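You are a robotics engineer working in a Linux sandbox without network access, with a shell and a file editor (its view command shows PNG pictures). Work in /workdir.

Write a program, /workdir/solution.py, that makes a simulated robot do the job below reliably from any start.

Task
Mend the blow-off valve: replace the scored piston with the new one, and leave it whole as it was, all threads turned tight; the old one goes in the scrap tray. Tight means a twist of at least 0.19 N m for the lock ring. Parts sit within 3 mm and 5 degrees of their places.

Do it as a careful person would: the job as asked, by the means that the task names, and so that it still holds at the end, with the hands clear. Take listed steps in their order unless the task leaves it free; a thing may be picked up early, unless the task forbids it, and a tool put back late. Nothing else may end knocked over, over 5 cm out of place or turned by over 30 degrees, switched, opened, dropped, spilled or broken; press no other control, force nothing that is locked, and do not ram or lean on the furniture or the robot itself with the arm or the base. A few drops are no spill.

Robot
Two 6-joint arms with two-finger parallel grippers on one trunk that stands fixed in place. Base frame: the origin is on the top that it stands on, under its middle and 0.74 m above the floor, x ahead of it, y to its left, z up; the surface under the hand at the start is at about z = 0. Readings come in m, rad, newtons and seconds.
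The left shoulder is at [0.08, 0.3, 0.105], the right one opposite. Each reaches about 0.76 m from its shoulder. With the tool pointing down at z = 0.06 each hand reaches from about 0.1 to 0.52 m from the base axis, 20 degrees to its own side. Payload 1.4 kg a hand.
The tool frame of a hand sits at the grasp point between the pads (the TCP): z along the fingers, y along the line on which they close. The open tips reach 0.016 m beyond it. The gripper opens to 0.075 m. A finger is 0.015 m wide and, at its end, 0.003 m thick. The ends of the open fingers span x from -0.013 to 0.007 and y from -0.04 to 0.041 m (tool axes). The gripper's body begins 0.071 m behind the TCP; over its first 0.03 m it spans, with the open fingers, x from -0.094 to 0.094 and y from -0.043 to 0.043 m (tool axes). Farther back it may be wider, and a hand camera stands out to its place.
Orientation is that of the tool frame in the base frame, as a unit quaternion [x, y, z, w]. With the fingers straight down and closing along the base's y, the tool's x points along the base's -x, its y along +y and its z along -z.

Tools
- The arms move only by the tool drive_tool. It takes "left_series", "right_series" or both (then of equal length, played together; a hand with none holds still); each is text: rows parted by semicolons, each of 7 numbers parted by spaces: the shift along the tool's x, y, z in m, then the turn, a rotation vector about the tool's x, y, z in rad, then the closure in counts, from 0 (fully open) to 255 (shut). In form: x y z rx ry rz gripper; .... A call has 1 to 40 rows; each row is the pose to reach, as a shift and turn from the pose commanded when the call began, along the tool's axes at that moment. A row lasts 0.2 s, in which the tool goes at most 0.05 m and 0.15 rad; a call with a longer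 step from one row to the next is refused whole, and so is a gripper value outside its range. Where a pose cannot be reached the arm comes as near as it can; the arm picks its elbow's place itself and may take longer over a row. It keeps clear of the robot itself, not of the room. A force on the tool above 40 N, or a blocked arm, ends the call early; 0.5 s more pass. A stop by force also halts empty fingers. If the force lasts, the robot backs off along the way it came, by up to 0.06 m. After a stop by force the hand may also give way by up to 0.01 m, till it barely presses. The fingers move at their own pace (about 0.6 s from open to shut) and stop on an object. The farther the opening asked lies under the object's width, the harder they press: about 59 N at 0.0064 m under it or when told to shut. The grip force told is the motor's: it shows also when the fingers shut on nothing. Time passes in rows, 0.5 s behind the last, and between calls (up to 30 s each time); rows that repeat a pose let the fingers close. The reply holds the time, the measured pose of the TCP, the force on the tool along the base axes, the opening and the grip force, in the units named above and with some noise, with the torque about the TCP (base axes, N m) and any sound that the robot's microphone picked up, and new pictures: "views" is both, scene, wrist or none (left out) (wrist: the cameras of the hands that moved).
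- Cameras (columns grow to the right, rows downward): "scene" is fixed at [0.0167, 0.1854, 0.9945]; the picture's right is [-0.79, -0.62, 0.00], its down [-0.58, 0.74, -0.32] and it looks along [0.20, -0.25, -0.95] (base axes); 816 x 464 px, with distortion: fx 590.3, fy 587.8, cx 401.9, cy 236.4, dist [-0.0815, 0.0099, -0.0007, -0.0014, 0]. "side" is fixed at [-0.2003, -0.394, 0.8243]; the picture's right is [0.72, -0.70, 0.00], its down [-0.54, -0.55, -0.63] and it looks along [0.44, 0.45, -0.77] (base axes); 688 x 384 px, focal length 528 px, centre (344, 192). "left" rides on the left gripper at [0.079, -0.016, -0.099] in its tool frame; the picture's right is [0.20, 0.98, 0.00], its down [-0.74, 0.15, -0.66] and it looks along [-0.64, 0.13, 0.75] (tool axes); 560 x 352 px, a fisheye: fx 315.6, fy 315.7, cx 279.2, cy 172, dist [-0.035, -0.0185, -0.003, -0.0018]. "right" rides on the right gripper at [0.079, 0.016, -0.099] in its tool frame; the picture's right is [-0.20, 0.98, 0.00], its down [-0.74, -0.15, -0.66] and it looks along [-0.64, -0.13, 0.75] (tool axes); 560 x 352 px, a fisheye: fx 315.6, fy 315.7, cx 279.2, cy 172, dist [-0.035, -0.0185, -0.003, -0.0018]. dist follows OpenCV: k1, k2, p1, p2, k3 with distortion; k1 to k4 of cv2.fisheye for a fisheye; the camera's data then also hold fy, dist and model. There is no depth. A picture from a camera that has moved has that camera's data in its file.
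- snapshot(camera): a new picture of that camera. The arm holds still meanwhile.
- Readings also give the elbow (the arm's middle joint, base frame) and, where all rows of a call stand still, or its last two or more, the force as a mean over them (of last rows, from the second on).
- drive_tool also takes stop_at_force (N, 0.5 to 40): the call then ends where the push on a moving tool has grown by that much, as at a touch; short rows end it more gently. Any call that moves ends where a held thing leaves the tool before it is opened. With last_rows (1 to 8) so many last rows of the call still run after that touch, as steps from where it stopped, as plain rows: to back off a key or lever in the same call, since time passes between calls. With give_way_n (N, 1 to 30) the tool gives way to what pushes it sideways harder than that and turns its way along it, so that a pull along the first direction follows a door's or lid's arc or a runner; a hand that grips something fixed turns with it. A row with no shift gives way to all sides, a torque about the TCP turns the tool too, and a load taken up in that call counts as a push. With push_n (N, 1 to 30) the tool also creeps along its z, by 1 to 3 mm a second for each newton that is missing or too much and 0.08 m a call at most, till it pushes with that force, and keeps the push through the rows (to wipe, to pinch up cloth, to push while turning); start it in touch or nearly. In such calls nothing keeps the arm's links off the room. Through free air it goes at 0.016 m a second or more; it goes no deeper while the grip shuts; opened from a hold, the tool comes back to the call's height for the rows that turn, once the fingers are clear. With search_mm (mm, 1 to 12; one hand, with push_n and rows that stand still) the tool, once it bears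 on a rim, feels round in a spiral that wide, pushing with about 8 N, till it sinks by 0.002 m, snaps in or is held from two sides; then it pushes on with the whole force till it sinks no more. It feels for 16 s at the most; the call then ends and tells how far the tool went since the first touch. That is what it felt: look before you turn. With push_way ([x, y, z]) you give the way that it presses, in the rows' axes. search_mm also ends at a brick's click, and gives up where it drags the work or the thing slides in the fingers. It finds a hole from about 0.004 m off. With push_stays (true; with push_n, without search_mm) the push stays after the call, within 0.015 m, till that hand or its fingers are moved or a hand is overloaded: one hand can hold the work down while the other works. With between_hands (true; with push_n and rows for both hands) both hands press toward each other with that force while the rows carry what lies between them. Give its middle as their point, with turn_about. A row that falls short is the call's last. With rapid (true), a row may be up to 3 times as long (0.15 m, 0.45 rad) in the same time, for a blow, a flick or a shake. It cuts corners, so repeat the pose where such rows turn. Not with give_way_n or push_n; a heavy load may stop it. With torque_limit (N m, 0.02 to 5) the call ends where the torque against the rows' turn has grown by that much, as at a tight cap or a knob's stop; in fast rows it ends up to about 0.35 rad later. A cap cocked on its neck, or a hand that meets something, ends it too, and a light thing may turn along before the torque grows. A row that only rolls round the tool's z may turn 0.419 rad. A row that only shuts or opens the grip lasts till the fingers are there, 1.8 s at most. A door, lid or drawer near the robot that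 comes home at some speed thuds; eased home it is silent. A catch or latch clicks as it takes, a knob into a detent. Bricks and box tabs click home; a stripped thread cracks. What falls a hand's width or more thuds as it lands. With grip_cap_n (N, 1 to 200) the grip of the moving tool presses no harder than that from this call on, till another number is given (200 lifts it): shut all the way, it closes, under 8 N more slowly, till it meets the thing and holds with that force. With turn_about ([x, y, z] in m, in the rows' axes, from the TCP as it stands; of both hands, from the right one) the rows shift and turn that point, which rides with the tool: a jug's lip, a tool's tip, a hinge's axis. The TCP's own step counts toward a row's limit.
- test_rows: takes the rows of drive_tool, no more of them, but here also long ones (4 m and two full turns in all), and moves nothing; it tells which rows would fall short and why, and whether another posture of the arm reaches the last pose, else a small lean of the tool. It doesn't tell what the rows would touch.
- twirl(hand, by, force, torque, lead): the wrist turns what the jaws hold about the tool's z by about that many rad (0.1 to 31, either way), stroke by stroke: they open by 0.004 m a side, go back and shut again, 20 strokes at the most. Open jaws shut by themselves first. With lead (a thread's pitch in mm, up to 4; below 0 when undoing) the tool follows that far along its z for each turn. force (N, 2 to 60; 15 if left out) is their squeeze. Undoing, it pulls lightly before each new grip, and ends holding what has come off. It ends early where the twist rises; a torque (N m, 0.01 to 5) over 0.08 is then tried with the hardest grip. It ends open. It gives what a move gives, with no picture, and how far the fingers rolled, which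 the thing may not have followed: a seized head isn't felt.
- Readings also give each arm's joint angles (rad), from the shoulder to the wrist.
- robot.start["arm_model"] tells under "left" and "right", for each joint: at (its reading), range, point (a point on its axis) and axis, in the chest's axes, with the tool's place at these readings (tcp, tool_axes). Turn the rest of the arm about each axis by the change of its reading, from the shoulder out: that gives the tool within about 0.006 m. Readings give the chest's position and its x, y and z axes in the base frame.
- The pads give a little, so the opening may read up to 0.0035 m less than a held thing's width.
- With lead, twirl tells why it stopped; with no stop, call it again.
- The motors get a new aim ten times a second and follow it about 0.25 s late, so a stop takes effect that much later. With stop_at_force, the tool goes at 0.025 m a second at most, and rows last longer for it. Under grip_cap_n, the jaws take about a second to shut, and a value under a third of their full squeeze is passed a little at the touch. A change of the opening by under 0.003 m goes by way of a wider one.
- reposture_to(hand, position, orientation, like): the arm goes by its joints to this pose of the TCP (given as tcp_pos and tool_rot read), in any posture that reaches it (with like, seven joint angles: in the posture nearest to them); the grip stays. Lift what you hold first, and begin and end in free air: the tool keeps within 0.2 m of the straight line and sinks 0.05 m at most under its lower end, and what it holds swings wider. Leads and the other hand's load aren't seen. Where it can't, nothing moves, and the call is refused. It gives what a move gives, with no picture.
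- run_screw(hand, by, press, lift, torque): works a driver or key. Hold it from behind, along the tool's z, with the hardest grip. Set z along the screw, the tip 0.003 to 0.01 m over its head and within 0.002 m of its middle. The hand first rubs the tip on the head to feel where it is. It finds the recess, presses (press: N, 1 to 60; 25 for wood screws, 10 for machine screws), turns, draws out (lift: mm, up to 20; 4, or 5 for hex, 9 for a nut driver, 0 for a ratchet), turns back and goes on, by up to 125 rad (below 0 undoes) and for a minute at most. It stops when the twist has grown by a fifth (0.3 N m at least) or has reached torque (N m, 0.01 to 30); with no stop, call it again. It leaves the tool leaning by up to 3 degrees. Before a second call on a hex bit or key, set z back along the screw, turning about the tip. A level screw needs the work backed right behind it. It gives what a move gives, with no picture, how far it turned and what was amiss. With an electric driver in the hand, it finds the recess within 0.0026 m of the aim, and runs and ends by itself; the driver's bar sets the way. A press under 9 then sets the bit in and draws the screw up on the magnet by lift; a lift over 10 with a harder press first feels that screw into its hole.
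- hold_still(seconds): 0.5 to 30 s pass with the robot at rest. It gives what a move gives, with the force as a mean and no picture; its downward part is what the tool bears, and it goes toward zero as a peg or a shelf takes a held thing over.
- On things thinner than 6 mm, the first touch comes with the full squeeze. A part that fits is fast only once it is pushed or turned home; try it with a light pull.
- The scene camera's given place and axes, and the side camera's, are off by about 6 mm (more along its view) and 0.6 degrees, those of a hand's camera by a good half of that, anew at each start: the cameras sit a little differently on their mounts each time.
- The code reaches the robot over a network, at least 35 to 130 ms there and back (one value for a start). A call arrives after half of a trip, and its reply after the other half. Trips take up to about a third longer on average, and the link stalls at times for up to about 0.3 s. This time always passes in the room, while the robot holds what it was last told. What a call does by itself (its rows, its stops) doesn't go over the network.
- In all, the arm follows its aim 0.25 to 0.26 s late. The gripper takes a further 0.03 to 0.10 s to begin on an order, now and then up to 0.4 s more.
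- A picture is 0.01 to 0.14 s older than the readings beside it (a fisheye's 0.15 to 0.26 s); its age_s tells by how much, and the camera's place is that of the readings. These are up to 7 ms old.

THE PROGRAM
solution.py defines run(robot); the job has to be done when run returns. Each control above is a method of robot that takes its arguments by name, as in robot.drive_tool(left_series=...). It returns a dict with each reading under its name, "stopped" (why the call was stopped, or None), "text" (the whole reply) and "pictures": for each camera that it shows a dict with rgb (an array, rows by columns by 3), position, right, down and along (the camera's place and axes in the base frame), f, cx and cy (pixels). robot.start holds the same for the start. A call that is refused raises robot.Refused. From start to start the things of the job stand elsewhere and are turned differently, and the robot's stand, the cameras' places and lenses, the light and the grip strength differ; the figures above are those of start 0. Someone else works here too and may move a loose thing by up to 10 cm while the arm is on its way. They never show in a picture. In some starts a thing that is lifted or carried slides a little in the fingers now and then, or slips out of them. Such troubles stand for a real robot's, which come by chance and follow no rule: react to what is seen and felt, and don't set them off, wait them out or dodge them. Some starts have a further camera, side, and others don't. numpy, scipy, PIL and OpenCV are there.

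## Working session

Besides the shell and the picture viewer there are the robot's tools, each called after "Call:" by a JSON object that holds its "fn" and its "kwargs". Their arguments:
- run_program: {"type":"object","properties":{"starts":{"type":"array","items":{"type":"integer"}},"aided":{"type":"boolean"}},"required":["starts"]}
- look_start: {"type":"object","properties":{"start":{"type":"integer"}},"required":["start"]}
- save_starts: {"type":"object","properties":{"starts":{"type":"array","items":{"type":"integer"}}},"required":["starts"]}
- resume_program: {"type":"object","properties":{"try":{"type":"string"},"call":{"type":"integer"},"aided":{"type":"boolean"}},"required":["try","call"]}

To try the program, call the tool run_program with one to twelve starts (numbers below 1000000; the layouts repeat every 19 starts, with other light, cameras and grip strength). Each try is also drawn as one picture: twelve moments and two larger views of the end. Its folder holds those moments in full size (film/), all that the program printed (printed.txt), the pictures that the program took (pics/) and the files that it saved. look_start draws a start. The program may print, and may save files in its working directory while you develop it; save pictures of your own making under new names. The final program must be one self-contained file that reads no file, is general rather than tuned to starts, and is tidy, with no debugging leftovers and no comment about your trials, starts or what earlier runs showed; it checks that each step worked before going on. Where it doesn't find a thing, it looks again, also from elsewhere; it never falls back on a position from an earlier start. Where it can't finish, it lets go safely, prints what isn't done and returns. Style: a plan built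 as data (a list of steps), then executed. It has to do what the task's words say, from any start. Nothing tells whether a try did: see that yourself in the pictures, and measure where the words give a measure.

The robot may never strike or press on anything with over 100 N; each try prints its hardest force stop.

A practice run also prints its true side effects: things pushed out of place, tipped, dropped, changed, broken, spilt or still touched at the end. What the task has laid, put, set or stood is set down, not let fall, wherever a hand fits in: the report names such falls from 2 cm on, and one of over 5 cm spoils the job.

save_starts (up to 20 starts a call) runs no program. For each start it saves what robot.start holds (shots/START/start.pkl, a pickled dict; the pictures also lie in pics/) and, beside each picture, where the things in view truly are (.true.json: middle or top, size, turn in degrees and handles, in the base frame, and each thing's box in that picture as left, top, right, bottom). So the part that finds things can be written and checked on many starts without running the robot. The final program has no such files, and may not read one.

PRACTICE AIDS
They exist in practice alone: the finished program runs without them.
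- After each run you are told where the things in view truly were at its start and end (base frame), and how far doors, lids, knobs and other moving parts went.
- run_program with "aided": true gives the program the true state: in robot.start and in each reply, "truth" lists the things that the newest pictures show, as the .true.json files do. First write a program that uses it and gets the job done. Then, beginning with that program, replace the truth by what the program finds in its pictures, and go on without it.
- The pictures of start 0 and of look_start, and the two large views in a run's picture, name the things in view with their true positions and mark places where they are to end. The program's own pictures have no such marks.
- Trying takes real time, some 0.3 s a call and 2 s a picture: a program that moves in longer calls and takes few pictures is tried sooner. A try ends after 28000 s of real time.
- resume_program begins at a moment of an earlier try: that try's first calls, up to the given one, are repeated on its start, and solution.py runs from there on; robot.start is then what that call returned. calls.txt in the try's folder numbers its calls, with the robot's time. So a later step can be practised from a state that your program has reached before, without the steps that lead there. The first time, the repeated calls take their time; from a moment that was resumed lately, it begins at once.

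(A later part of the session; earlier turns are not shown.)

```bash
cd /workdir && ls && wc -l src/*.py && cat mk.sh exp.py && cat src/f_job.py
```

```text
D.pkl
bundle.py
errm.py
exp.py
finger.pkl
finger2.pkl
fingerfit.py
fingerfit2.py
geo.py
jl.py
kin.py
lg.py
lib0.py
mk.sh
mont.py
ov.py
pics
runs
shots
solution.py
src
start0
t_scene.py
v
valvefit.py
vb.py
views.pkl
views2.pkl
vis.py
  149 src/a_geom.py
  190 src/b_shapes.py
   42 src/c_parts.py
  119 src/c_spot.py
  227 src/d_hand.py
   83 src/dev.py
   70 src/e_room.py
  346 src/f_job.py
 1226 total
cat src/[a-z]_*.py src/dev.py ${1:-exp.py} > solution.py
@guarded
def run(robot):
    play(fresh(robot))
# ---------------------------------------------------------------- the job

CRUISE = 0.155
SWING = 1.4
UPRIGHT = np.diag([-1.0, 1.0, -1.0])


class Job:
    def __init__(self, robot):
        self.link = Link(robot)
        self.hands = [Hand(self.link, name) for name in ("left", "right")]
        self.bench = Bench([hand.base for hand in self.hands])
        self.hand = self.held = self.hold = None
        self.trained = set()

    # ---- getting about

    def travel(self, target, but=()):
        """Up to the cruising height, round the arm's base by the clearest arc, and down to the target."""
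        hand = self.hand

        def polar(T):
            bearing = hand.bearing(T[:3, 3])
            return np.array([norm(T[:2, 3] - hand.base[:2]), bearing, wrap(yaw_of(T) - bearing)])

        def arc(limit):
            a, b = polar(hand.T), polar(target)
            corners = [a, np.r_[min(a[0], limit), a[1:]], np.r_[min(b[0], limit), b[1:]], b]
            steps = [p + (q - p) * t for p, q in zip(corners, corners[1:])
                     for t in np.linspace(0, 1, 1 + int(np.ceil(abs((q - p) / [0.03, 0.1, 0.14]).max())))[1:]]
            return [downward(hand.base + r * heading(bearing) + CRUISE * UP, bearing + roll) for r, bearing, roll in [a, *steps]]

        path = max((arc(limit) for limit in (1, 0.32, 0.28, 0.24, 0.2)),
                   key=lambda path: min(self.bench.clearance(path, hand.width, but), 0.02))
        hand.settle(*path, target, within=0.004)

    def park(self):
        hand = self.hand
        if hand is not None:
            self.travel(downward(hand.base + 0.24 * heading(1.2 * hand.side) + CRUISE * UP, 1.2 * hand.side))
            self.hand = None

    def use(self, hand):
        if hand is not self.hand:
            self.park()
            self.hand = hand
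        if hand.name not in self.trained:
            self.train()

    def stance(self, hand, point, heights, opening, but=()):
        """How well (1 at best, below 0 not at all) a hand can work over a point, and at which yaw."""
        bearing, best = hand.bearing(point), (-9.0, 0.0)
        for roll in sorted(np.linspace(-1.8, 1.8, 13), key=abs):
            if best[0] < 1 - 0.1 * abs(roll):
                poses = [downward([point[0], point[1], z], bearing + roll) for z in heights]
                room = self.bench.clearance(poses, opening, but) / 0.02
                best = max(best, (min(1, room, *(hand.slack(T) / 0.12 for T in poses)) - 0.1 * abs(roll), bearing + roll))
        return best

    def stance_at_valve(self, hand, part):
        heights = part.home + part.grip, part.gates[0] + part.grip
        return self.stance(hand, self.bench.valve[:3, 3], heights, self.opening(part), ["valve"])

    def stance_at(self, hand, part, point, but=()):
        heights = point[2] + part.grip, point[2] + part.grip + 0.03
        return self.stance(hand, point, heights, self.opening(part), [part, *but])

    @staticmethod
    def opening(part):
        return min(OPEN, part.width + 0.022)

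    # ---- seeing

    def survey(self):
        """Takes both arms out of the way and finds the valve, the tray, the leaflet and the new piston."""
        bench = self.bench
        for hand in self.hands:
            self.hand, T = hand, hand.T
            hand.follow([shifted(T, (0.22 - norm(T[:2, 3] - hand.base[:2])) * heading(hand.bearing(T[:3, 3])) + 0.02 * UP)])
            self.park()
        for view in self.overviews():
            for name, find in ("valve", find_valve), ("tray", find_tray), ("leaflet", find_leaflet):
                if getattr(bench, name) is None:
                    setattr(bench, name, find(view))
            if NEW_PISTON not in bench.loose and bench.valve is not None:
                T = find_part(view, NEW_PISTON, bench.valve[:3, 3], 0.4)
                if T is not None:
                    bench.loose[NEW_PISTON] = T
            if bench.valve is not None and bench.tray is not None and bench.leaflet is not None and bench.loose:
                break
        if bench.valve is None:
            raise Trouble("the valve is nowhere to be seen")
        self.main = min(self.hands, key=lambda hand: norm(hand.base - bench.valve[:3, 3]))

    def overviews(self):
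        for camera in "scene", "side", "scene":
            if camera in self.link.state["pictures"]:
                yield self.link.picture(camera)

    def train(self):
        """Learns where a hand truly is by looking at the valve from several sides."""
        hand, point = self.hand, self.bench.valve[:3, 3]
        bearing, mounted, fixes = hand.bearing(point), False, 0
        for back, roll, z in (0.08, 0, 0.155), (0.075, 0.9, 0.14), (0.075, -0.9, 0.14), (0.05, 0, 0.155):
            target = downward(point - back * heading(bearing + roll) + z * UP, bearing + roll)
            if fixes and self.bench.clearance([target], OPEN) < 0.015:
                continue
            self.travel(target)
            mounted = mounted or hand.find_mount()
            fixes += self.look(wide=not fixes, must=False) is not None
        if not fixes:
            raise Trouble(f"the {hand.name} hand's camera does not find the valve")
        self.trained.add(hand.name)

    def look(self, wide=False, must=True):
        """A hand's picture at the valve; it corrects the hand's pose and that of what it holds."""
        hand, bench = self.hand, self.bench
        for wide in wide, True:
            view = hand.look()
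            others = bench.bodies()
            if self.held:
                self.check_hold(view)
                others.append((self.held.shape, hand.T @ self.hold))
            if wide:
                T, support, _ = fit_shape(view, WHOLE if RING in bench.stack else BODY, bench.valve, [0.02] * 3 + [0.1] * 3,
                                          others, reach=70, turns=(-0.07, 0, 0.07), zooms=(0.92, 1, 1.08))
            else:
                T, support, _ = fit_shape(view, BODY, bench.valve, [0.003] * 3 + [0.01] * 3, others, reach=10)
            if support > 0.5:
                hand.fix(bench.valve @ inv(T) @ hand.T)
                return view.placed(hand.T @ hand.mount)
        if must:
            raise Trouble("the valve is not where it was")
        return None

    def check_hold(self, view):
        hand, part = self.hand, self.held
        view = view.placed(hand.mount)
        self.hold, support, _ = fit_shape(view, part.shape, self.gripped, [0.003, 0.001, 0.001, 0.01, 0.02, 1e-3])

    def line_up(self, target, within):
        """Brings the hand to a pose at the valve, by sight. `target` gives the pose after each look."""
        for _ in range(3):
            self.hand.settle(target(), within=1.5 * within, step=0.012)
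            self.look()
            miss = gap(target(), self.hand.T)
            if norm(miss[:2]) < within and abs(miss[2]) < 2 * within:
                break

    # ---- gripping and letting go

    def grip(self, part, T):
        """Shuts the fingers on a part that stands at T."""
        hand = self.hand
        hand.jaws(0, grip_cap_n=part.squeeze)
        if abs(hand.width - part.width) > 0.003:
            raise Trouble(f"the fingers did not close on the {part.name}")
        self.held = part
        hold = inv(hand.T) @ T
        lean = np.arctan2(hold[0, 2], -hold[2, 2])
        self.hold = self.gripped = pose([hold[0, 3], 0, hold[2, 3]], turn([0, -lean, 0]) @ UPRIGHT)

    def release(self):
        self.hand.jaws(self.opening(self.held))
        self.held = None

    def placing(self, point, yaw):
        """The hand's pose that stands the held part upright on a point."""
        return pose(point, turn(yaw * UP)) @ inv(pose(self.hold[:3, 3], self.hold[:3, :3]))

    def touch_down(self, target):
        """Lowers the hand to the target, or as far as it takes for what it holds to bear on something.
        The soft arm presses by a few newtons only. Returns how far above the target the hand has stopped."""
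        hand, floor = self.hand, target[2, 3] - 0.005
        for _ in range(14):
            z = hand.T[2, 3]
            goal = max(z - 0.011, min(floor, z - 0.005))
            hand.follow([at_height(target, goal)], step=0.004, jiggle=True)
            if hand.T[2, 3] > goal + 0.003 and z - hand.T[2, 3] < (0.001 if hand.T[2, 3] > target[2, 3] + 0.002 else 1):
                break
        return hand.T[2, 3] - target[2, 3]

    def ease(self, target):
        """Takes the push off, so that the hand stays where it is when it lets go."""
        self.hand.follow([at_height(target, self.hand.T[2, 3] - 0.001)])

    def rise(self, z):
        self.hand.follow([at_height(downward(self.hand.T[:3, 3], yaw_of(self.hand.T)), z)], step=0.012)

    # ---- the steps

    def take_off(self, part, hand):
        self.use(hand)
        bench = self.bench
        yaw = self.stance_at_valve(hand, part)[1]
        over = lambda z: downward(bench.valve[:3, 3] + (z + part.grip) * UP, yaw)
        self.travel(over(part.gates[0] + 0.01), ["valve"])
        hand.jaws(self.opening(part))
        self.look()
        self.line_up(lambda: over(part.home), 0.0012)
        self.grip(part, bench.on_valve(part))
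        bench.stack.remove(part)
        self.look()
        self.lift_off(part)

    def lift_off(self, part):
        hand, point = self.hand, self.bench.valve[:3, 3]
        yaw = yaw_of(hand.T)
        hand.follow([self.placing(point + (part.gates[0] + 0.008) * UP, yaw)], step=0.005)
        self.look()

    def unscrew(self, part):
        self.use(self.main)
        hand, bench = self.hand, self.bench
        point = bench.valve[:3, 3]
        bearing, lift = hand.bearing(point), 0.0
        at = lambda roll, z: downward(point + (part.home + part.grip + z) * UP, bearing + roll)
        self.travel(at(-SWING, 0.07), ["valve"])
        hand.jaws(OPEN)
        self.look()
        for stroke in range(16):
            self.line_up(lambda: at(-SWING, lift), 0.0012)
            self.grip(part, bench.on_valve(part, lift))
            rise = PITCH * SWING / np.pi
            hand.follow([at(SWING * (2 * t - 1), lift + rise * t) for t in np.linspace(0, 1, 22)[1:]])
            lift = min(lift + rise, 0.005)
            low = hand.T[2, 3]
            hand.follow([at(SWING, lift + 0.016)], step=0.004)
            if hand.T[2, 3] - low > 0.005:
                bench.stack.remove(part)
                self.lift_off(part)
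                return
            hand.follow([at(SWING, lift)], step=0.008)
            self.release()
            hand.follow([at(roll, lift + 0.002) for roll in np.linspace(SWING, -SWING, 22)])
        raise Trouble("the lock ring does not come off")

    def free_spot(self, part, hands):
        """The place nearest the valve where the part can stand and these hands can get at it."""
        bench = self.bench
        grid = np.array([[x, y, 0] for x in np.arange(0.08, 0.45, 0.015) for y in np.arange(-0.55, 0.55, 0.015)])
        room = np.min([block.distance(grid) for block in bench.obstacles([part])], 0) - part.radius
        cost = norm(grid - bench.valve[:3, 3], axis=1) + 6 * np.maximum(0.05 - room, 0)
        for hand in hands:
            cost += 4 * np.maximum(abs(norm(grid - hand.base, axis=1) - 0.26) - 0.08, 0)
        order = [i for i in np.argsort(cost) if room[i] > 0.02][:40]
        for least in 0.85, 0.5, 0.1:
            for i in order:
                if all(self.stance_at(hand, part, grid[i])[0] > least for hand in hands):
                    return grid[i]
        raise Trouble(f"there is no room for the {part.name}")

    def set_down(self, point, but=()):
        hand, part = self.hand, self.held
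        yaw = self.stance_at(hand, part, point, but)[1]
        self.travel(self.placing(point + 0.04 * UP, yaw), but)
        self.check_hold(hand.look())
        hand.follow([self.placing(point + 0.006 * UP, yaw)], step=0.008)
        self.touch_down(self.placing(point, yaw))
        self.ease(self.placing(point, yaw))
        T = hand.T @ self.hold
        self.release()
        self.bench.loose[part] = pose(T[:3, 3])
        self.rise(max(0.1, point[2] + part.height + 0.04))
        find_part(hand.look(), part, T[:3, 3], 0.02)

    def lay_aside(self, part):
        if self.held is not part:
            self.take_off(part, self.main)
        self.set_down(self.free_spot(part, [self.main]))

    def best_hand(self, part, point, but=()):
        return max(self.hands, key=lambda hand: 0.2 * (hand is self.hand) + min(
            self.stance_at_valve(hand, part)[0], self.stance_at(hand, part, point, but)[0]))

    def scrap(self, part):
        point = self.bench.tray[:3, 3] + TRAY_FLOOR * UP
        self.take_off(part, self.best_hand(part, point, ["tray"]))
        self.set_down(point, ["tray"])

    def pick_up(self, part):
        bench = self.bench
        self.use(self.best_hand(part, bench.loose[part][:3, 3]))
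        hand = self.hand
        point = bench.loose[part][:3, 3]
        yaw = self.stance_at(hand, part, point)[1]
        self.travel(downward(point - 0.02 * heading(yaw) + 0.11 * UP, yaw))
        hand.jaws(self.opening(part))
        for z in part.height + 0.025, part.grip, None:
            T = find_part(hand.look(), part, point, 0.03)
            if T is None:
                raise Trouble(f"the {part.name} is gone")
            point = T[:3, 3]
            if z:
                hand.settle(downward(point + z * UP, yaw), step=0.012)
        self.grip(part, pose(point))
        del bench.loose[part]
        self.check_hold(hand.look())
        self.rise(hand.T[2, 3] + 0.02)

    def insert(self, part):
        hand, bench = self.hand, self.bench
        point = bench.valve[:3, 3]
        yaw = self.stance_at_valve(hand, part)[1]
        self.travel(self.placing(point + (part.gates[0] + 0.012) * UP, yaw), ["valve"])
        self.look()
        for z in part.gates:
            self.line_up(lambda: self.placing(point + z * UP, yaw), 0.0008)
        seated = self.placing(point + (part.home + 0.005 * (part is RING)) * UP, yaw)
        self.touch_down(seated)
        self.ease(seated)
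        self.look()

    def put_on(self, part):
        self.pick_up(part)
        self.insert(part)
        self.release()
        self.bench.stack.append(part)
        self.rise(part.home + part.height + 0.03)
        self.look()

    def screw_on(self, part):
        hand, bench = self.hand, self.bench
        point = bench.valve[:3, 3]
        bearing, lift = hand.bearing(point), 0.005
        at = lambda roll, z: downward(point + (part.home + part.grip + z) * UP, bearing + roll)
        for stroke in range(14):
            roll, z = wrap(yaw_of(hand.T) - bearing), hand.T[2, 3] - part.home - part.grip
            reply = hand.follow([at(r, z - 0.003) for r in np.linspace(roll, -SWING, 2 + int((roll + SWING) / 0.1))], torque_limit=0.3)
            self.look()
            if reply["stopped"]:
                return
            self.release()
            if part not in bench.stack:
                bench.stack.append(part)
            lift = max(0, lift - PITCH * (roll + SWING) / 2 / np.pi)
            hand.follow([at(roll, lift + 0.002) for roll in np.linspace(-SWING, SWING, 22)])
            self.line_up(lambda: at(SWING, lift), 0.0012)
            self.grip(part, bench.on_valve(part, lift))


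PLAN = [("survey",), ("unscrew", RING), ("lay_aside", RING), ("lay_aside", DOME), ("lay_aside", SEAT),
        ("lay_aside", SPRING), ("scrap", OLD_PISTON), ("put_on", NEW_PISTON), ("put_on", SPRING),
        ("put_on", SEAT), ("put_on", DOME), ("pick_up", RING), ("insert", RING), ("screw_on", RING)]
```

```bash
cd /workdir && cat src/d_hand.py src/e_room.py src/dev.py
```

```text
# ---------------------------------------------------------------- one arm with its hand

OPEN = 0.075
TIP = 0.016
# Outlines of the finger next to the camera and of the other one: x, outward from the pad, z (mm).
FINGERS = np.array([
    [[5.3, 24.8, -51.0], [5.45, 7.66, -10.2], [5.4, 2.7, 17.66], [4.84, 0, 16.74], [-11.45, 0, 11.25], [-31.67, 0, -26.58]],
    [[5.88, 24.41, -51.22], [6.17, 7.1, -10.61], [6.3, 2.2, 16.12], [5.26, 0, 16.4], [-6.63, 0, 15.95], [-33.95, 0, -20.16]],
])


class Chain:
    """Forward and inverse kinematics from the robot's arm model."""

    def __init__(self, model, chest):
        used = norm(model["axis"], axis=1) > 0.5
        self.used = used
        self.rest = np.array(model["at"])[used]
        self.low, self.high = np.array(model["range"])[used].T
        self.points = carry(chest, np.array(model["point"])[used])
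        self.axes = np.array(model["axis"])[used] @ chest[:3, :3].T
        self.axes /= norm(self.axes, axis=1, keepdims=True)
        self.tool = chest @ pose(model["tcp"], Rotation.from_matrix(np.array(model["tool_axes"]).T).as_matrix())

    def forward(self, q):
        """The tool's pose and its Jacobian."""
        T, axes, points = np.eye(4), [], []
        for angle, axis, point in zip(q - self.rest, self.axes, self.points):
            axes.append(T[:3, :3] @ axis)
            points.append(carry(T, point))
            R = turn(angle * axis)
            T = T @ pose(point - R @ point, R)
        T = T @ self.tool
        return T, np.c_[np.cross(axes, T[:3, 3] - np.array(points)), axes].T

    def inverse(self, target):
        """Joint angles for a pose, their limits ignored; None where it is out of reach."""
        q = self.rest.copy()
        offset = target[:2, 3] - self.points[0, :2]
        bearing = np.arctan2(offset[1], offset[0])
        q[0] = bearing * self.axes[0, 2]
        q[5] = wrap(yaw_of(target) - bearing) * self.axes[5, 2]
        for _ in range(40):
            T, J = self.forward(q)
            miss = gap(target, T)
            if norm(miss) < 1e-5:
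                return q
            step = np.linalg.solve(J.T @ J + 1e-5 * np.eye(6), J.T @ miss)
            q = q + step * min(1, 0.4 / abs(step).max())
        return None


class Hand:
    """Moves in true poses. What the motors read is corrected by joint offsets and a shift,
    both learnt from the camera's fixes on the valve, and by what the last fix left over."""

    OFFSET_SPREAD = np.r_[np.array([2, 0.4, 0.4, 3.5, 2.5, 2.5]) * DEG, 0.025, 0.025, 0.015]
    JIGGLE = np.array([1, 1, -1, 1, 1, -1]) * 0.001
    FIX_SPREAD = np.r_[np.array([0.7, 0.7, 0.7]) * MM, np.array([0.2, 0.2, 0.25]) * DEG]

    def __init__(self, link, name):
        self.link, self.name = link, name
        self.side = 1 if name == "left" else -1
        state = link.state
        chest = pose(state["chest position"], np.array(state["chest axes"]).T)
        self.chain = Chain(state["arm_model"][name], chest)
        self.base = self.chain.points[0] * [1, 1, 0]
        self.mount = inv(self.read()) @ View(state["pictures"][name]).T
        self.closure, self.aim = 0, self.read()
        self.offsets, self.leftover = np.zeros(9), np.zeros(6)
        self.information = np.diag(self.OFFSET_SPREAD ** -2)
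        self.evidence = np.zeros(9)
        self._learn(self.read(), np.array([0.012, 0.012, 0.006, 1, 1, 1]))

    # ---- readings

    def reading(self, key):
        return self.link.state[f"{self.name}_{key}"]

    @property
    def width(self):
        return self.reading("width")

    @property
    def joints(self):
        return np.array(self.reading("joint angles"))[self.chain.used]

    def read(self):
        return pose(self.reading("tcp_pos"), Rotation.from_quat(self.reading("tool_rot")).as_matrix())

    def _modelled(self):
        q = self.joints
        bend = self.chain.forward(q + self.offsets[:6])[0] @ inv(self.chain.forward(q)[0])
        return shifted(bend @ self.read(), self.offsets[6:])

    @property
    def T(self):
        """Where the tool truly is, as far as is known."""
        return nudge(self._modelled(), self.leftover)

    def _learn(self, true, spread):
        H = np.c_[self.chain.forward(self.joints + self.offsets[:6])[1], np.eye(6)[:, :3]]
        seen = gap(true, self._modelled()) + H @ self.offsets
        self.information += H.T / spread ** 2 @ H
        self.evidence += H.T / spread ** 2 @ seen
        self.offsets = np.linalg.solve(self.information, self.evidence)

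    def fix(self, true, spread=0.0):
        self._learn(true, np.hypot(self.FIX_SPREAD, spread))
        self.leftover = gap(true, self._modelled())

    def joints_for(self, target):
        q = self.chain.inverse(shifted(nudge(target, -self.leftover), -self.offsets[6:]))
        return None if q is None else q - self.offsets[:6]

    def slack(self, target):
        """How far (rad) the joints stay from their ends at a pose; below 0 it is out of reach."""
        q = self.joints_for(target)
        return -1.0 if q is None else min((q - self.chain.low).min(), (self.chain.high - q).min())

    def bearing(self, point):
        return np.arctan2(point[1] - self.base[1], point[0] - self.base[0])

    # ---- camera

    def _finger(self, which, outline):
        sign = (1 - 2 * which) * -self.side
        outline = np.array(outline) * MM
        return outline * [1, sign, 1] + [0, sign * self.width / 2, 0]

    def find_mount(self):
        """Finds where the camera sits on the hand from the outlines of the open fingers."""
        view = self.link.picture(self.name).placed(self.mount)
        edges = [line(a, b, count, 0.12) for which in (0, 1)
                 for points in [self._finger(which, FINGERS[which])]
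                 for a, b, count in zip(points, points[1:], (14, 8, 2, 4, 20))]
        P, D = np.vstack([e[0] for e in edges]), np.vstack([e[1] for e in edges])
        start = search_edges(view, P, D, 24, zooms=(0.94, 0.97, 1, 1.03, 1.06))
        start = pose(carry(start, P.mean(0)) - P.mean(0))
        T, support, _ = fit_edges(view, lambda T: (carry(T, P), D @ T[:3, :3].T), start, np.eye(4),
                                  [0.004] * 3 + [0.2 * DEG] * 3, blurs=(5, 3, 2, 1.2, 0.7, 0.5))
        if support > 0.6:
            self.mount = inv(T) @ self.mount
        return support > 0.6

    def look(self):
        view = self.link.picture(self.name).placed(self.mount)
        covered = np.zeros(view.hidden.shape, np.uint8)
        for which, finger in enumerate(FINGERS):
            for inner in [*finger[4:], [-58, 0, -70]], [[6, 0, -70]]:
                points = self._finger(which, [[6, 28, -75], [6, 27, -56], *finger[:4], *inner, [6, 0, -85]])
                border = np.vstack([line(a, b, 5, 0)[0] for a, b in zip(points, np.roll(points, -1, 0))])
                cv2.fillPoly(covered, [np.round(view.project(border)).astype(np.int32)], 1)
        covered[int(view.project([0.03, 0, -0.062])[1]):] = 1
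        view.hidden = cv2.dilate(covered, np.ones((7, 7), np.uint8)) > 0
        return view.placed(self.T @ self.mount)

    # ---- motion

    def rows(self, poses, **options):
        """Plays poses given relative to the present command."""
        rows = [" ".join(f"{x:.5f}" for x in gap(T, np.eye(4))) + f" {self.closure}" for T in poses]
        reply = self.link.call("drive_tool", **{f"{self.name}_series": ";".join(rows)}, **options)
        self.aim = self.read() if reply["stopped"] else self.aim @ poses[-1]
        return reply

    def _as_read(self, target):
        """The pose to command for a true one; the tips swing outward where the wrist bends no farther."""
        outward = np.cross(heading(self.bearing(target[:3, 3])), UP)
        for _ in range(20):
            q = self.joints_for(target)
            excess = 0.05 if q is None else q[3] - self.chain.high[3] + 0.02
            if excess <= 0:
                return self.chain.forward(q)[0]
            target = nudge(target, np.r_[0, 0, 0, (excess + 0.003) * outward])
        raise Trouble(f"the {self.name} hand cannot reach {np.round(target[:3, 3], 2)}")

    def follow(self, targets, step=0.025, jiggle=False, **options):
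        """Commands a line through true poses, on from the last command. A jiggle at its end
        shakes the joints out of their friction, so that they land where they are told."""
        path = [self.aim]
        for target in targets:
            start, way = path[-1], gap(self._as_read(target), path[-1])
            count = int(max(1, np.ceil(norm(way[:3]) / step), np.ceil(norm(way[3:]) / 0.14)))
            path += [nudge(start, way * (i + 1) / count) for i in range(count)]
        end = path[-1]
        if jiggle:
            q = self.chain.inverse(end)
            path += [self.chain.forward(q + swing * self.JIGGLE)[0] for swing in (16, -12, 8, -4)]
        path = path[1:] + [end]
        while True:
            reply = self.rows([inv(self.aim) @ T for T in path[:40]], **options)
            path = path[40:]
            if reply["stopped"] or not path:
                return reply

    def settle(self, *targets, within=1.5 * MM, **options):
        """Lands on the last target, in free air. What the arm sags under its command is made up for."""
        for _ in range(3):
            self.follow(targets, jiggle=True, **options)
            targets, miss = targets[-1:], gap(targets[-1], self.T)
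            lag = gap(self.read(), self.aim)
            self.aim = nudge(self.aim, 0.8 * lag * min(1, 0.005 / (norm(lag[:3]) + 1e-9)))
            if norm(miss[:2]) < within and abs(miss[2]) < 1.5 * within:
                return True
        return False

    def jaws(self, width, **options):
        self.closure = int(np.clip(round(255 * (1 - width / OPEN)), 0, 255))
        return self.rows([np.eye(4)], **options)


class Link:
    """The robot, with its newest readings."""

    def __init__(self, robot):
        self.robot, self.state = robot, dict(robot.start)

    def call(self, name, **arguments):
        reply = getattr(self.robot, name)(**arguments)
        self.state.update({key: value for key, value in reply.items() if key != "pictures"})
        return reply

    def picture(self, camera):
        return View(self.call("snapshot", camera=camera)["pictures"][camera])


# ---------------------------------------------------------------- what stands where

class Block:
    """An obstacle: a box whose upright edges are rounded outward by `radius`."""

    def __init__(self, T, half, radius=0.0):
        self.inverse, self.half, self.radius = inv(T), np.array(half), radius

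    def distance(self, points):
        q = abs(carry(self.inverse, points)) - self.half
        across = norm(np.maximum(q[..., :2], 0), axis=-1) + np.minimum(q[..., :2].max(-1), 0) - self.radius
        return np.hypot(np.maximum(across, 0), np.maximum(q[..., 2], 0)) + np.minimum(np.maximum(across, q[..., 2]), 0)


def post(point, radius, height):
    return Block(pose([point[0], point[1], 0]), (0, 0, height), radius)


def hand_points(opening):
    """Points on the outside of a hand, in its tool frame."""
    half = opening / MM / 2
    fingers = [[x, side * y, z] for z, back, thick in ((16, -8, 3), (0, -20, 6), (-20, -35, 12), (-40, -60, 21), (-65, -94, 28))
               for x in np.linspace(6, back, 4) for y in (half, half + thick) for side in (1, -1)]
    body = [[x, y, z] for x in (6, -44, -94) for y in (-45, 0, 45) for z in (-71, -100)]
    wrist = [[r * np.cos(a) - 44, r * np.sin(a), z] for r, z in ((35, -140), (70, -200), (70, -240)) for a in np.arange(8) * np.pi / 4]
    camera = [[x, y, z] for x in (60, 97) for y in (-34, 0, 34) for z in (-85, -120)]
    return np.array(fingers + body + wrist + camera) * MM


class Bench:
    """Where things were last seen."""

    LEAFLET_LEAN, LEAFLET_HEIGHT = 27 * DEG, 0.3

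    def __init__(self, bases):
        self.bases = bases
        self.valve = self.tray = self.leaflet = None
        self.stack = [OLD_PISTON, SPRING, SEAT, DOME, RING]
        self.loose = {}

    def on_valve(self, part, lift=0.0):
        return shifted(self.valve, (part.home + lift) * UP)

    def bodies(self, but=None):
        return ([(part.shape, self.on_valve(part)) for part in self.stack if part is not but]
                + [(part.shape, T) for part, T in self.loose.items() if part is not but])

    def obstacles(self, but=()):
        blocks = [post((0, 0), 0.055, 0.08), post((0, 0), 0.04, 0.6)]
        for base in self.bases:
            blocks += [post(base, 0.045, 0.15), Block(pose(base), (0.04, 0.105, 0.012))]
        if self.valve is not None:
            blocks.append(Block(self.valve, (0.05, 0.065, 0.016)))
            if "valve" not in but:
                top = max([0.062] + [part.home + part.height for part in self.stack])
                blocks += [post(self.valve[:3, 3], 0.029, top), Block(self.valve, (0.053, 0.017, 0.05))]
        if self.tray is not None and "tray" not in but:
            blocks.append(Block(self.tray, (0.066, 0.051, 0.03)))
        if self.leaflet is not None:
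            a, b = self.leaflet
            R = turn(np.arctan2(a[0] - b[0], b[1] - a[1]) * UP) @ turn([0, self.LEAFLET_LEAN, 0])
            face = pose(np.r_[(a + b) / 2, 0], R) @ pose([0.1, 0, 0])
            blocks.append(Block(face, (0.1, norm(a - b) / 2, self.LEAFLET_HEIGHT)))
        return blocks + [post(T[:3, 3], part.radius, part.height) for part, T in self.loose.items() if part not in but]

    def clearance(self, poses, opening, but=()):
        points = np.vstack([carry(T, hand_points(opening)) for T in poses])
        return min(block.distance(points).min() for block in self.obstacles(but))


import pickle as _pk, sys as _sys, os as _os, time as _time, traceback as _tb, types as _types
np.set_printoptions(precision=1,suppress=True,linewidth=250)
_out=open('out.txt','w',buffering=1)
_J=[None];_t0=_time.time()
def say(*a): print(*a,file=_out)
_NAMES={'lock ring':'lock ring','dome':'valve dome','spring seat':'spring seat','spring':'piston spring','scored piston':'scored piston','new piston':'new piston'}
class Rec:
    "logs every call"
    def __init__(s,robot): s._r=robot; s.start=robot.start; s.Refused=robot.Refused; s.n=0; s.f=open('log.pkl','wb'); _pk.dump({k:v for k,v in robot.start.items() if k!='pictures'},s.f)
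    def __getattr__(s,name):
        def f(**kw):
            s.n+=1
            r=getattr(s._r,name)(**kw); _pk.dump((s.n,name,kw,{k:v for k,v in r.items() if k!='pictures'},{c:{k:v for k,v in p.items() if k!='rgb'} for c,p in r.get('pictures',{}).items()}),s.f); s.f.flush()
            if r.get('stopped'): say('   #',s.n,name,'STOP',r['stopped'][:110 if 'as much as was asked' not in r['stopped'] else 60])
            x=[l for l in r['text'].split('\n') if not l.startswith(('left','right','chest','time_s','taken','stopped'))]
            if x: say('   #',s.n,name,'TEXT',x)
            return r
        return f
def _v0():
    b=_J[0].bench
    return np.zeros(3) if b.valve is None else b.valve[:3,3]
def show(h,tag=''):
    T=h.T;p=T[:3,3]-_v0();j=_J[0]
    say('#%d'%h.link.robot.n,tag,'t%.0f'%h.link.state['time_s'],h.name[0],p*1000,'tilt',T[:2,2]/DEG,'roll %.0f'%(wrap(yaw_of(T)-h.bearing(T[:3,3]))/DEG),'F',h.reading('wrist_force'),'Tz',h.reading('ft_torque')[2],'w %.1f'%(h.width*1000),h.reading('finger_force'),*(('part',((T@j.hold)[:3,3]-_v0())*1e3) if j.held else ()))
def _reg(): _sys.modules.setdefault(__name__,_types.ModuleType(__name__)).__dict__.update({k:v for k,v in globals().items() if isinstance(v,type)})
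_PARTS={k:v for k,v in globals().items() if isinstance(v,Part)}
class _P(_pk.Pickler):
    def persistent_id(s,o): return next((k for k,v in _PARTS.items() if v is o),None)
class _U(_pk.Unpickler):
    def persistent_load(s,k): return _PARTS[k]
def keep(job,step,tag=''):
    link=job.link;r=link.robot;link.robot=None;st=link.state;link.state={k:(v if k!='pictures' else dict.fromkeys(v)) for k,v in st.items()}
    _reg();_P(open('state_%d.pkl'%r.n,'wb')).dump((job,step));link.robot=r;link.state=st;say('kept',r.n,tag)
def restore(robot,run,n):
    _reg();job,step=_U(open(f'/workdir/runs/{run}/state_{n}.pkl','rb')).load();job.link.robot=Rec(robot);job.link.robot.n=n;_J[0]=job;return job,step
def truth(L,name=None):
    d={t['name']:t for t in L.state.get('truth',[]) if 'centre' in t and not any(n in t['name'] for n in ('leaf','tub','aero'))}
    return d.get(_NAMES.get(name,name)) if name else d
def tr(L,*names):
    say('      truth',' | '.join('%s %s y%.0f t%.0f'%(k,(np.array(t['centre'])*1e3).round().astype(int),t['yaw'],t['tilt']) for k,t in truth(L).items() if not names or k in [_NAMES.get(n,n) for n in names]))
def dump_view(view,link,tag,**more):
    d=dict(view.__dict__);d.pop('image');d.update(more);d['truth']=truth(link);_os.makedirs('views',exist_ok=True);_pk.dump(d,open('views/%04d_%s.pkl'%(link.robot.n,tag),'wb'))
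K6=np.array([1e3,1e3,1e3,57.3,57.3,57.3])
def _wrap(owner,name,after=None,before=None):
    f=getattr(owner,name) if owner else globals()[name]
    def g(*a,**k):
        if before: before(*a,**k)
        r=f(*a,**k)
        if after: after(r,*a,**k)
        return r
    if owner: setattr(owner,name,g)
    else: globals()[name]=g
_last={}
def _fit(r,view,shape,expected,*a,**k):
    _last['fit']=r
    if view.fisheye or shape is not WHOLE:
        nm='valve' if shape is BODY or shape is WHOLE else next((p.name for p in _PARTS.values() if p.shape is shape),'?')
        say('      fit',nm,'%.2f'%r[1],gap(r[0],expected)*K6,'at',r[0][:3,3]*1e3 if nm!='valve' else '')
_wrap(None,'fit_shape',_fit)
_wrap(None,'coloured',lambda r,v,m,p,*a,**k:say('      colour',p.name,'%.2f %.2f'%r))
_wrap(None,'find_part',lambda r,v,p,*a,**k:(say('      found',p.name,None if r is None else r[:3,3]*1e3),tr(_J[0].link,p.name)))
def _look(r,h):
    j=_J[0];dump_view(r,h.link,h.name[0]+'_'+(j.held.name.replace(' ','') if j.held else ''),mount=h.mount,V=j.bench.valve,hold=j.hold if j.held else None,held=j.held.name if j.held else None,stack=[p.name for p in j.bench.stack],width=h.width,loose={p.name:T for p,T in j.bench.loose.items()})
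    if j.held: tr(h.link,j.held.name)
_wrap(Hand,'look',_look)
_wrap(Link,'picture',lambda r,L,camera:dump_view(r,L,camera) if camera in('scene','side') else None)
_wrap(Hand,'rows',lambda r,h,poses,**k:show(h,'%d%s'%(len(poses),' '+str(k) if k else '')))
_wrap(Hand,'find_mount',lambda r,h:say('mount',r,h.mount[:3,3]*1e3))
_wrap(Job,'stance',lambda r,j,h,p,*a,**k:_last.update(stance=r))
for _n in ('train','take_off','lift_off','set_down','pick_up','insert','park','touch_down','release','grip'):
    if hasattr(Job,_n): _wrap(Job,_n,before=lambda j,*a,_n=_n,**k:say('--',_n,*[x.name for x in a if isinstance(x,(Part,Hand))]))
def play(job,first=0,last=99):
    for i,(name,*args) in list(enumerate(PLAN))[first:last]:
        keep(job,i);say('==',i,name,*[a.name for a in args],'real %.0f cpu %.0f'%(_time.time()-_t0,_time.process_time()))
        getattr(job,name)(*args)
    keep(job,min(last,len(PLAN)));say('== end real %.0f cpu %.0f'%(_time.time()-_t0,_time.process_time()))
def fresh(robot):
    _J[0]=Job(Rec(robot));return _J[0]
def guarded(f):
    def run(robot):
        try: f(robot)
        except Exception: say(_tb.format_exc());print(_tb.format_exc()[-100:])
    return run
```

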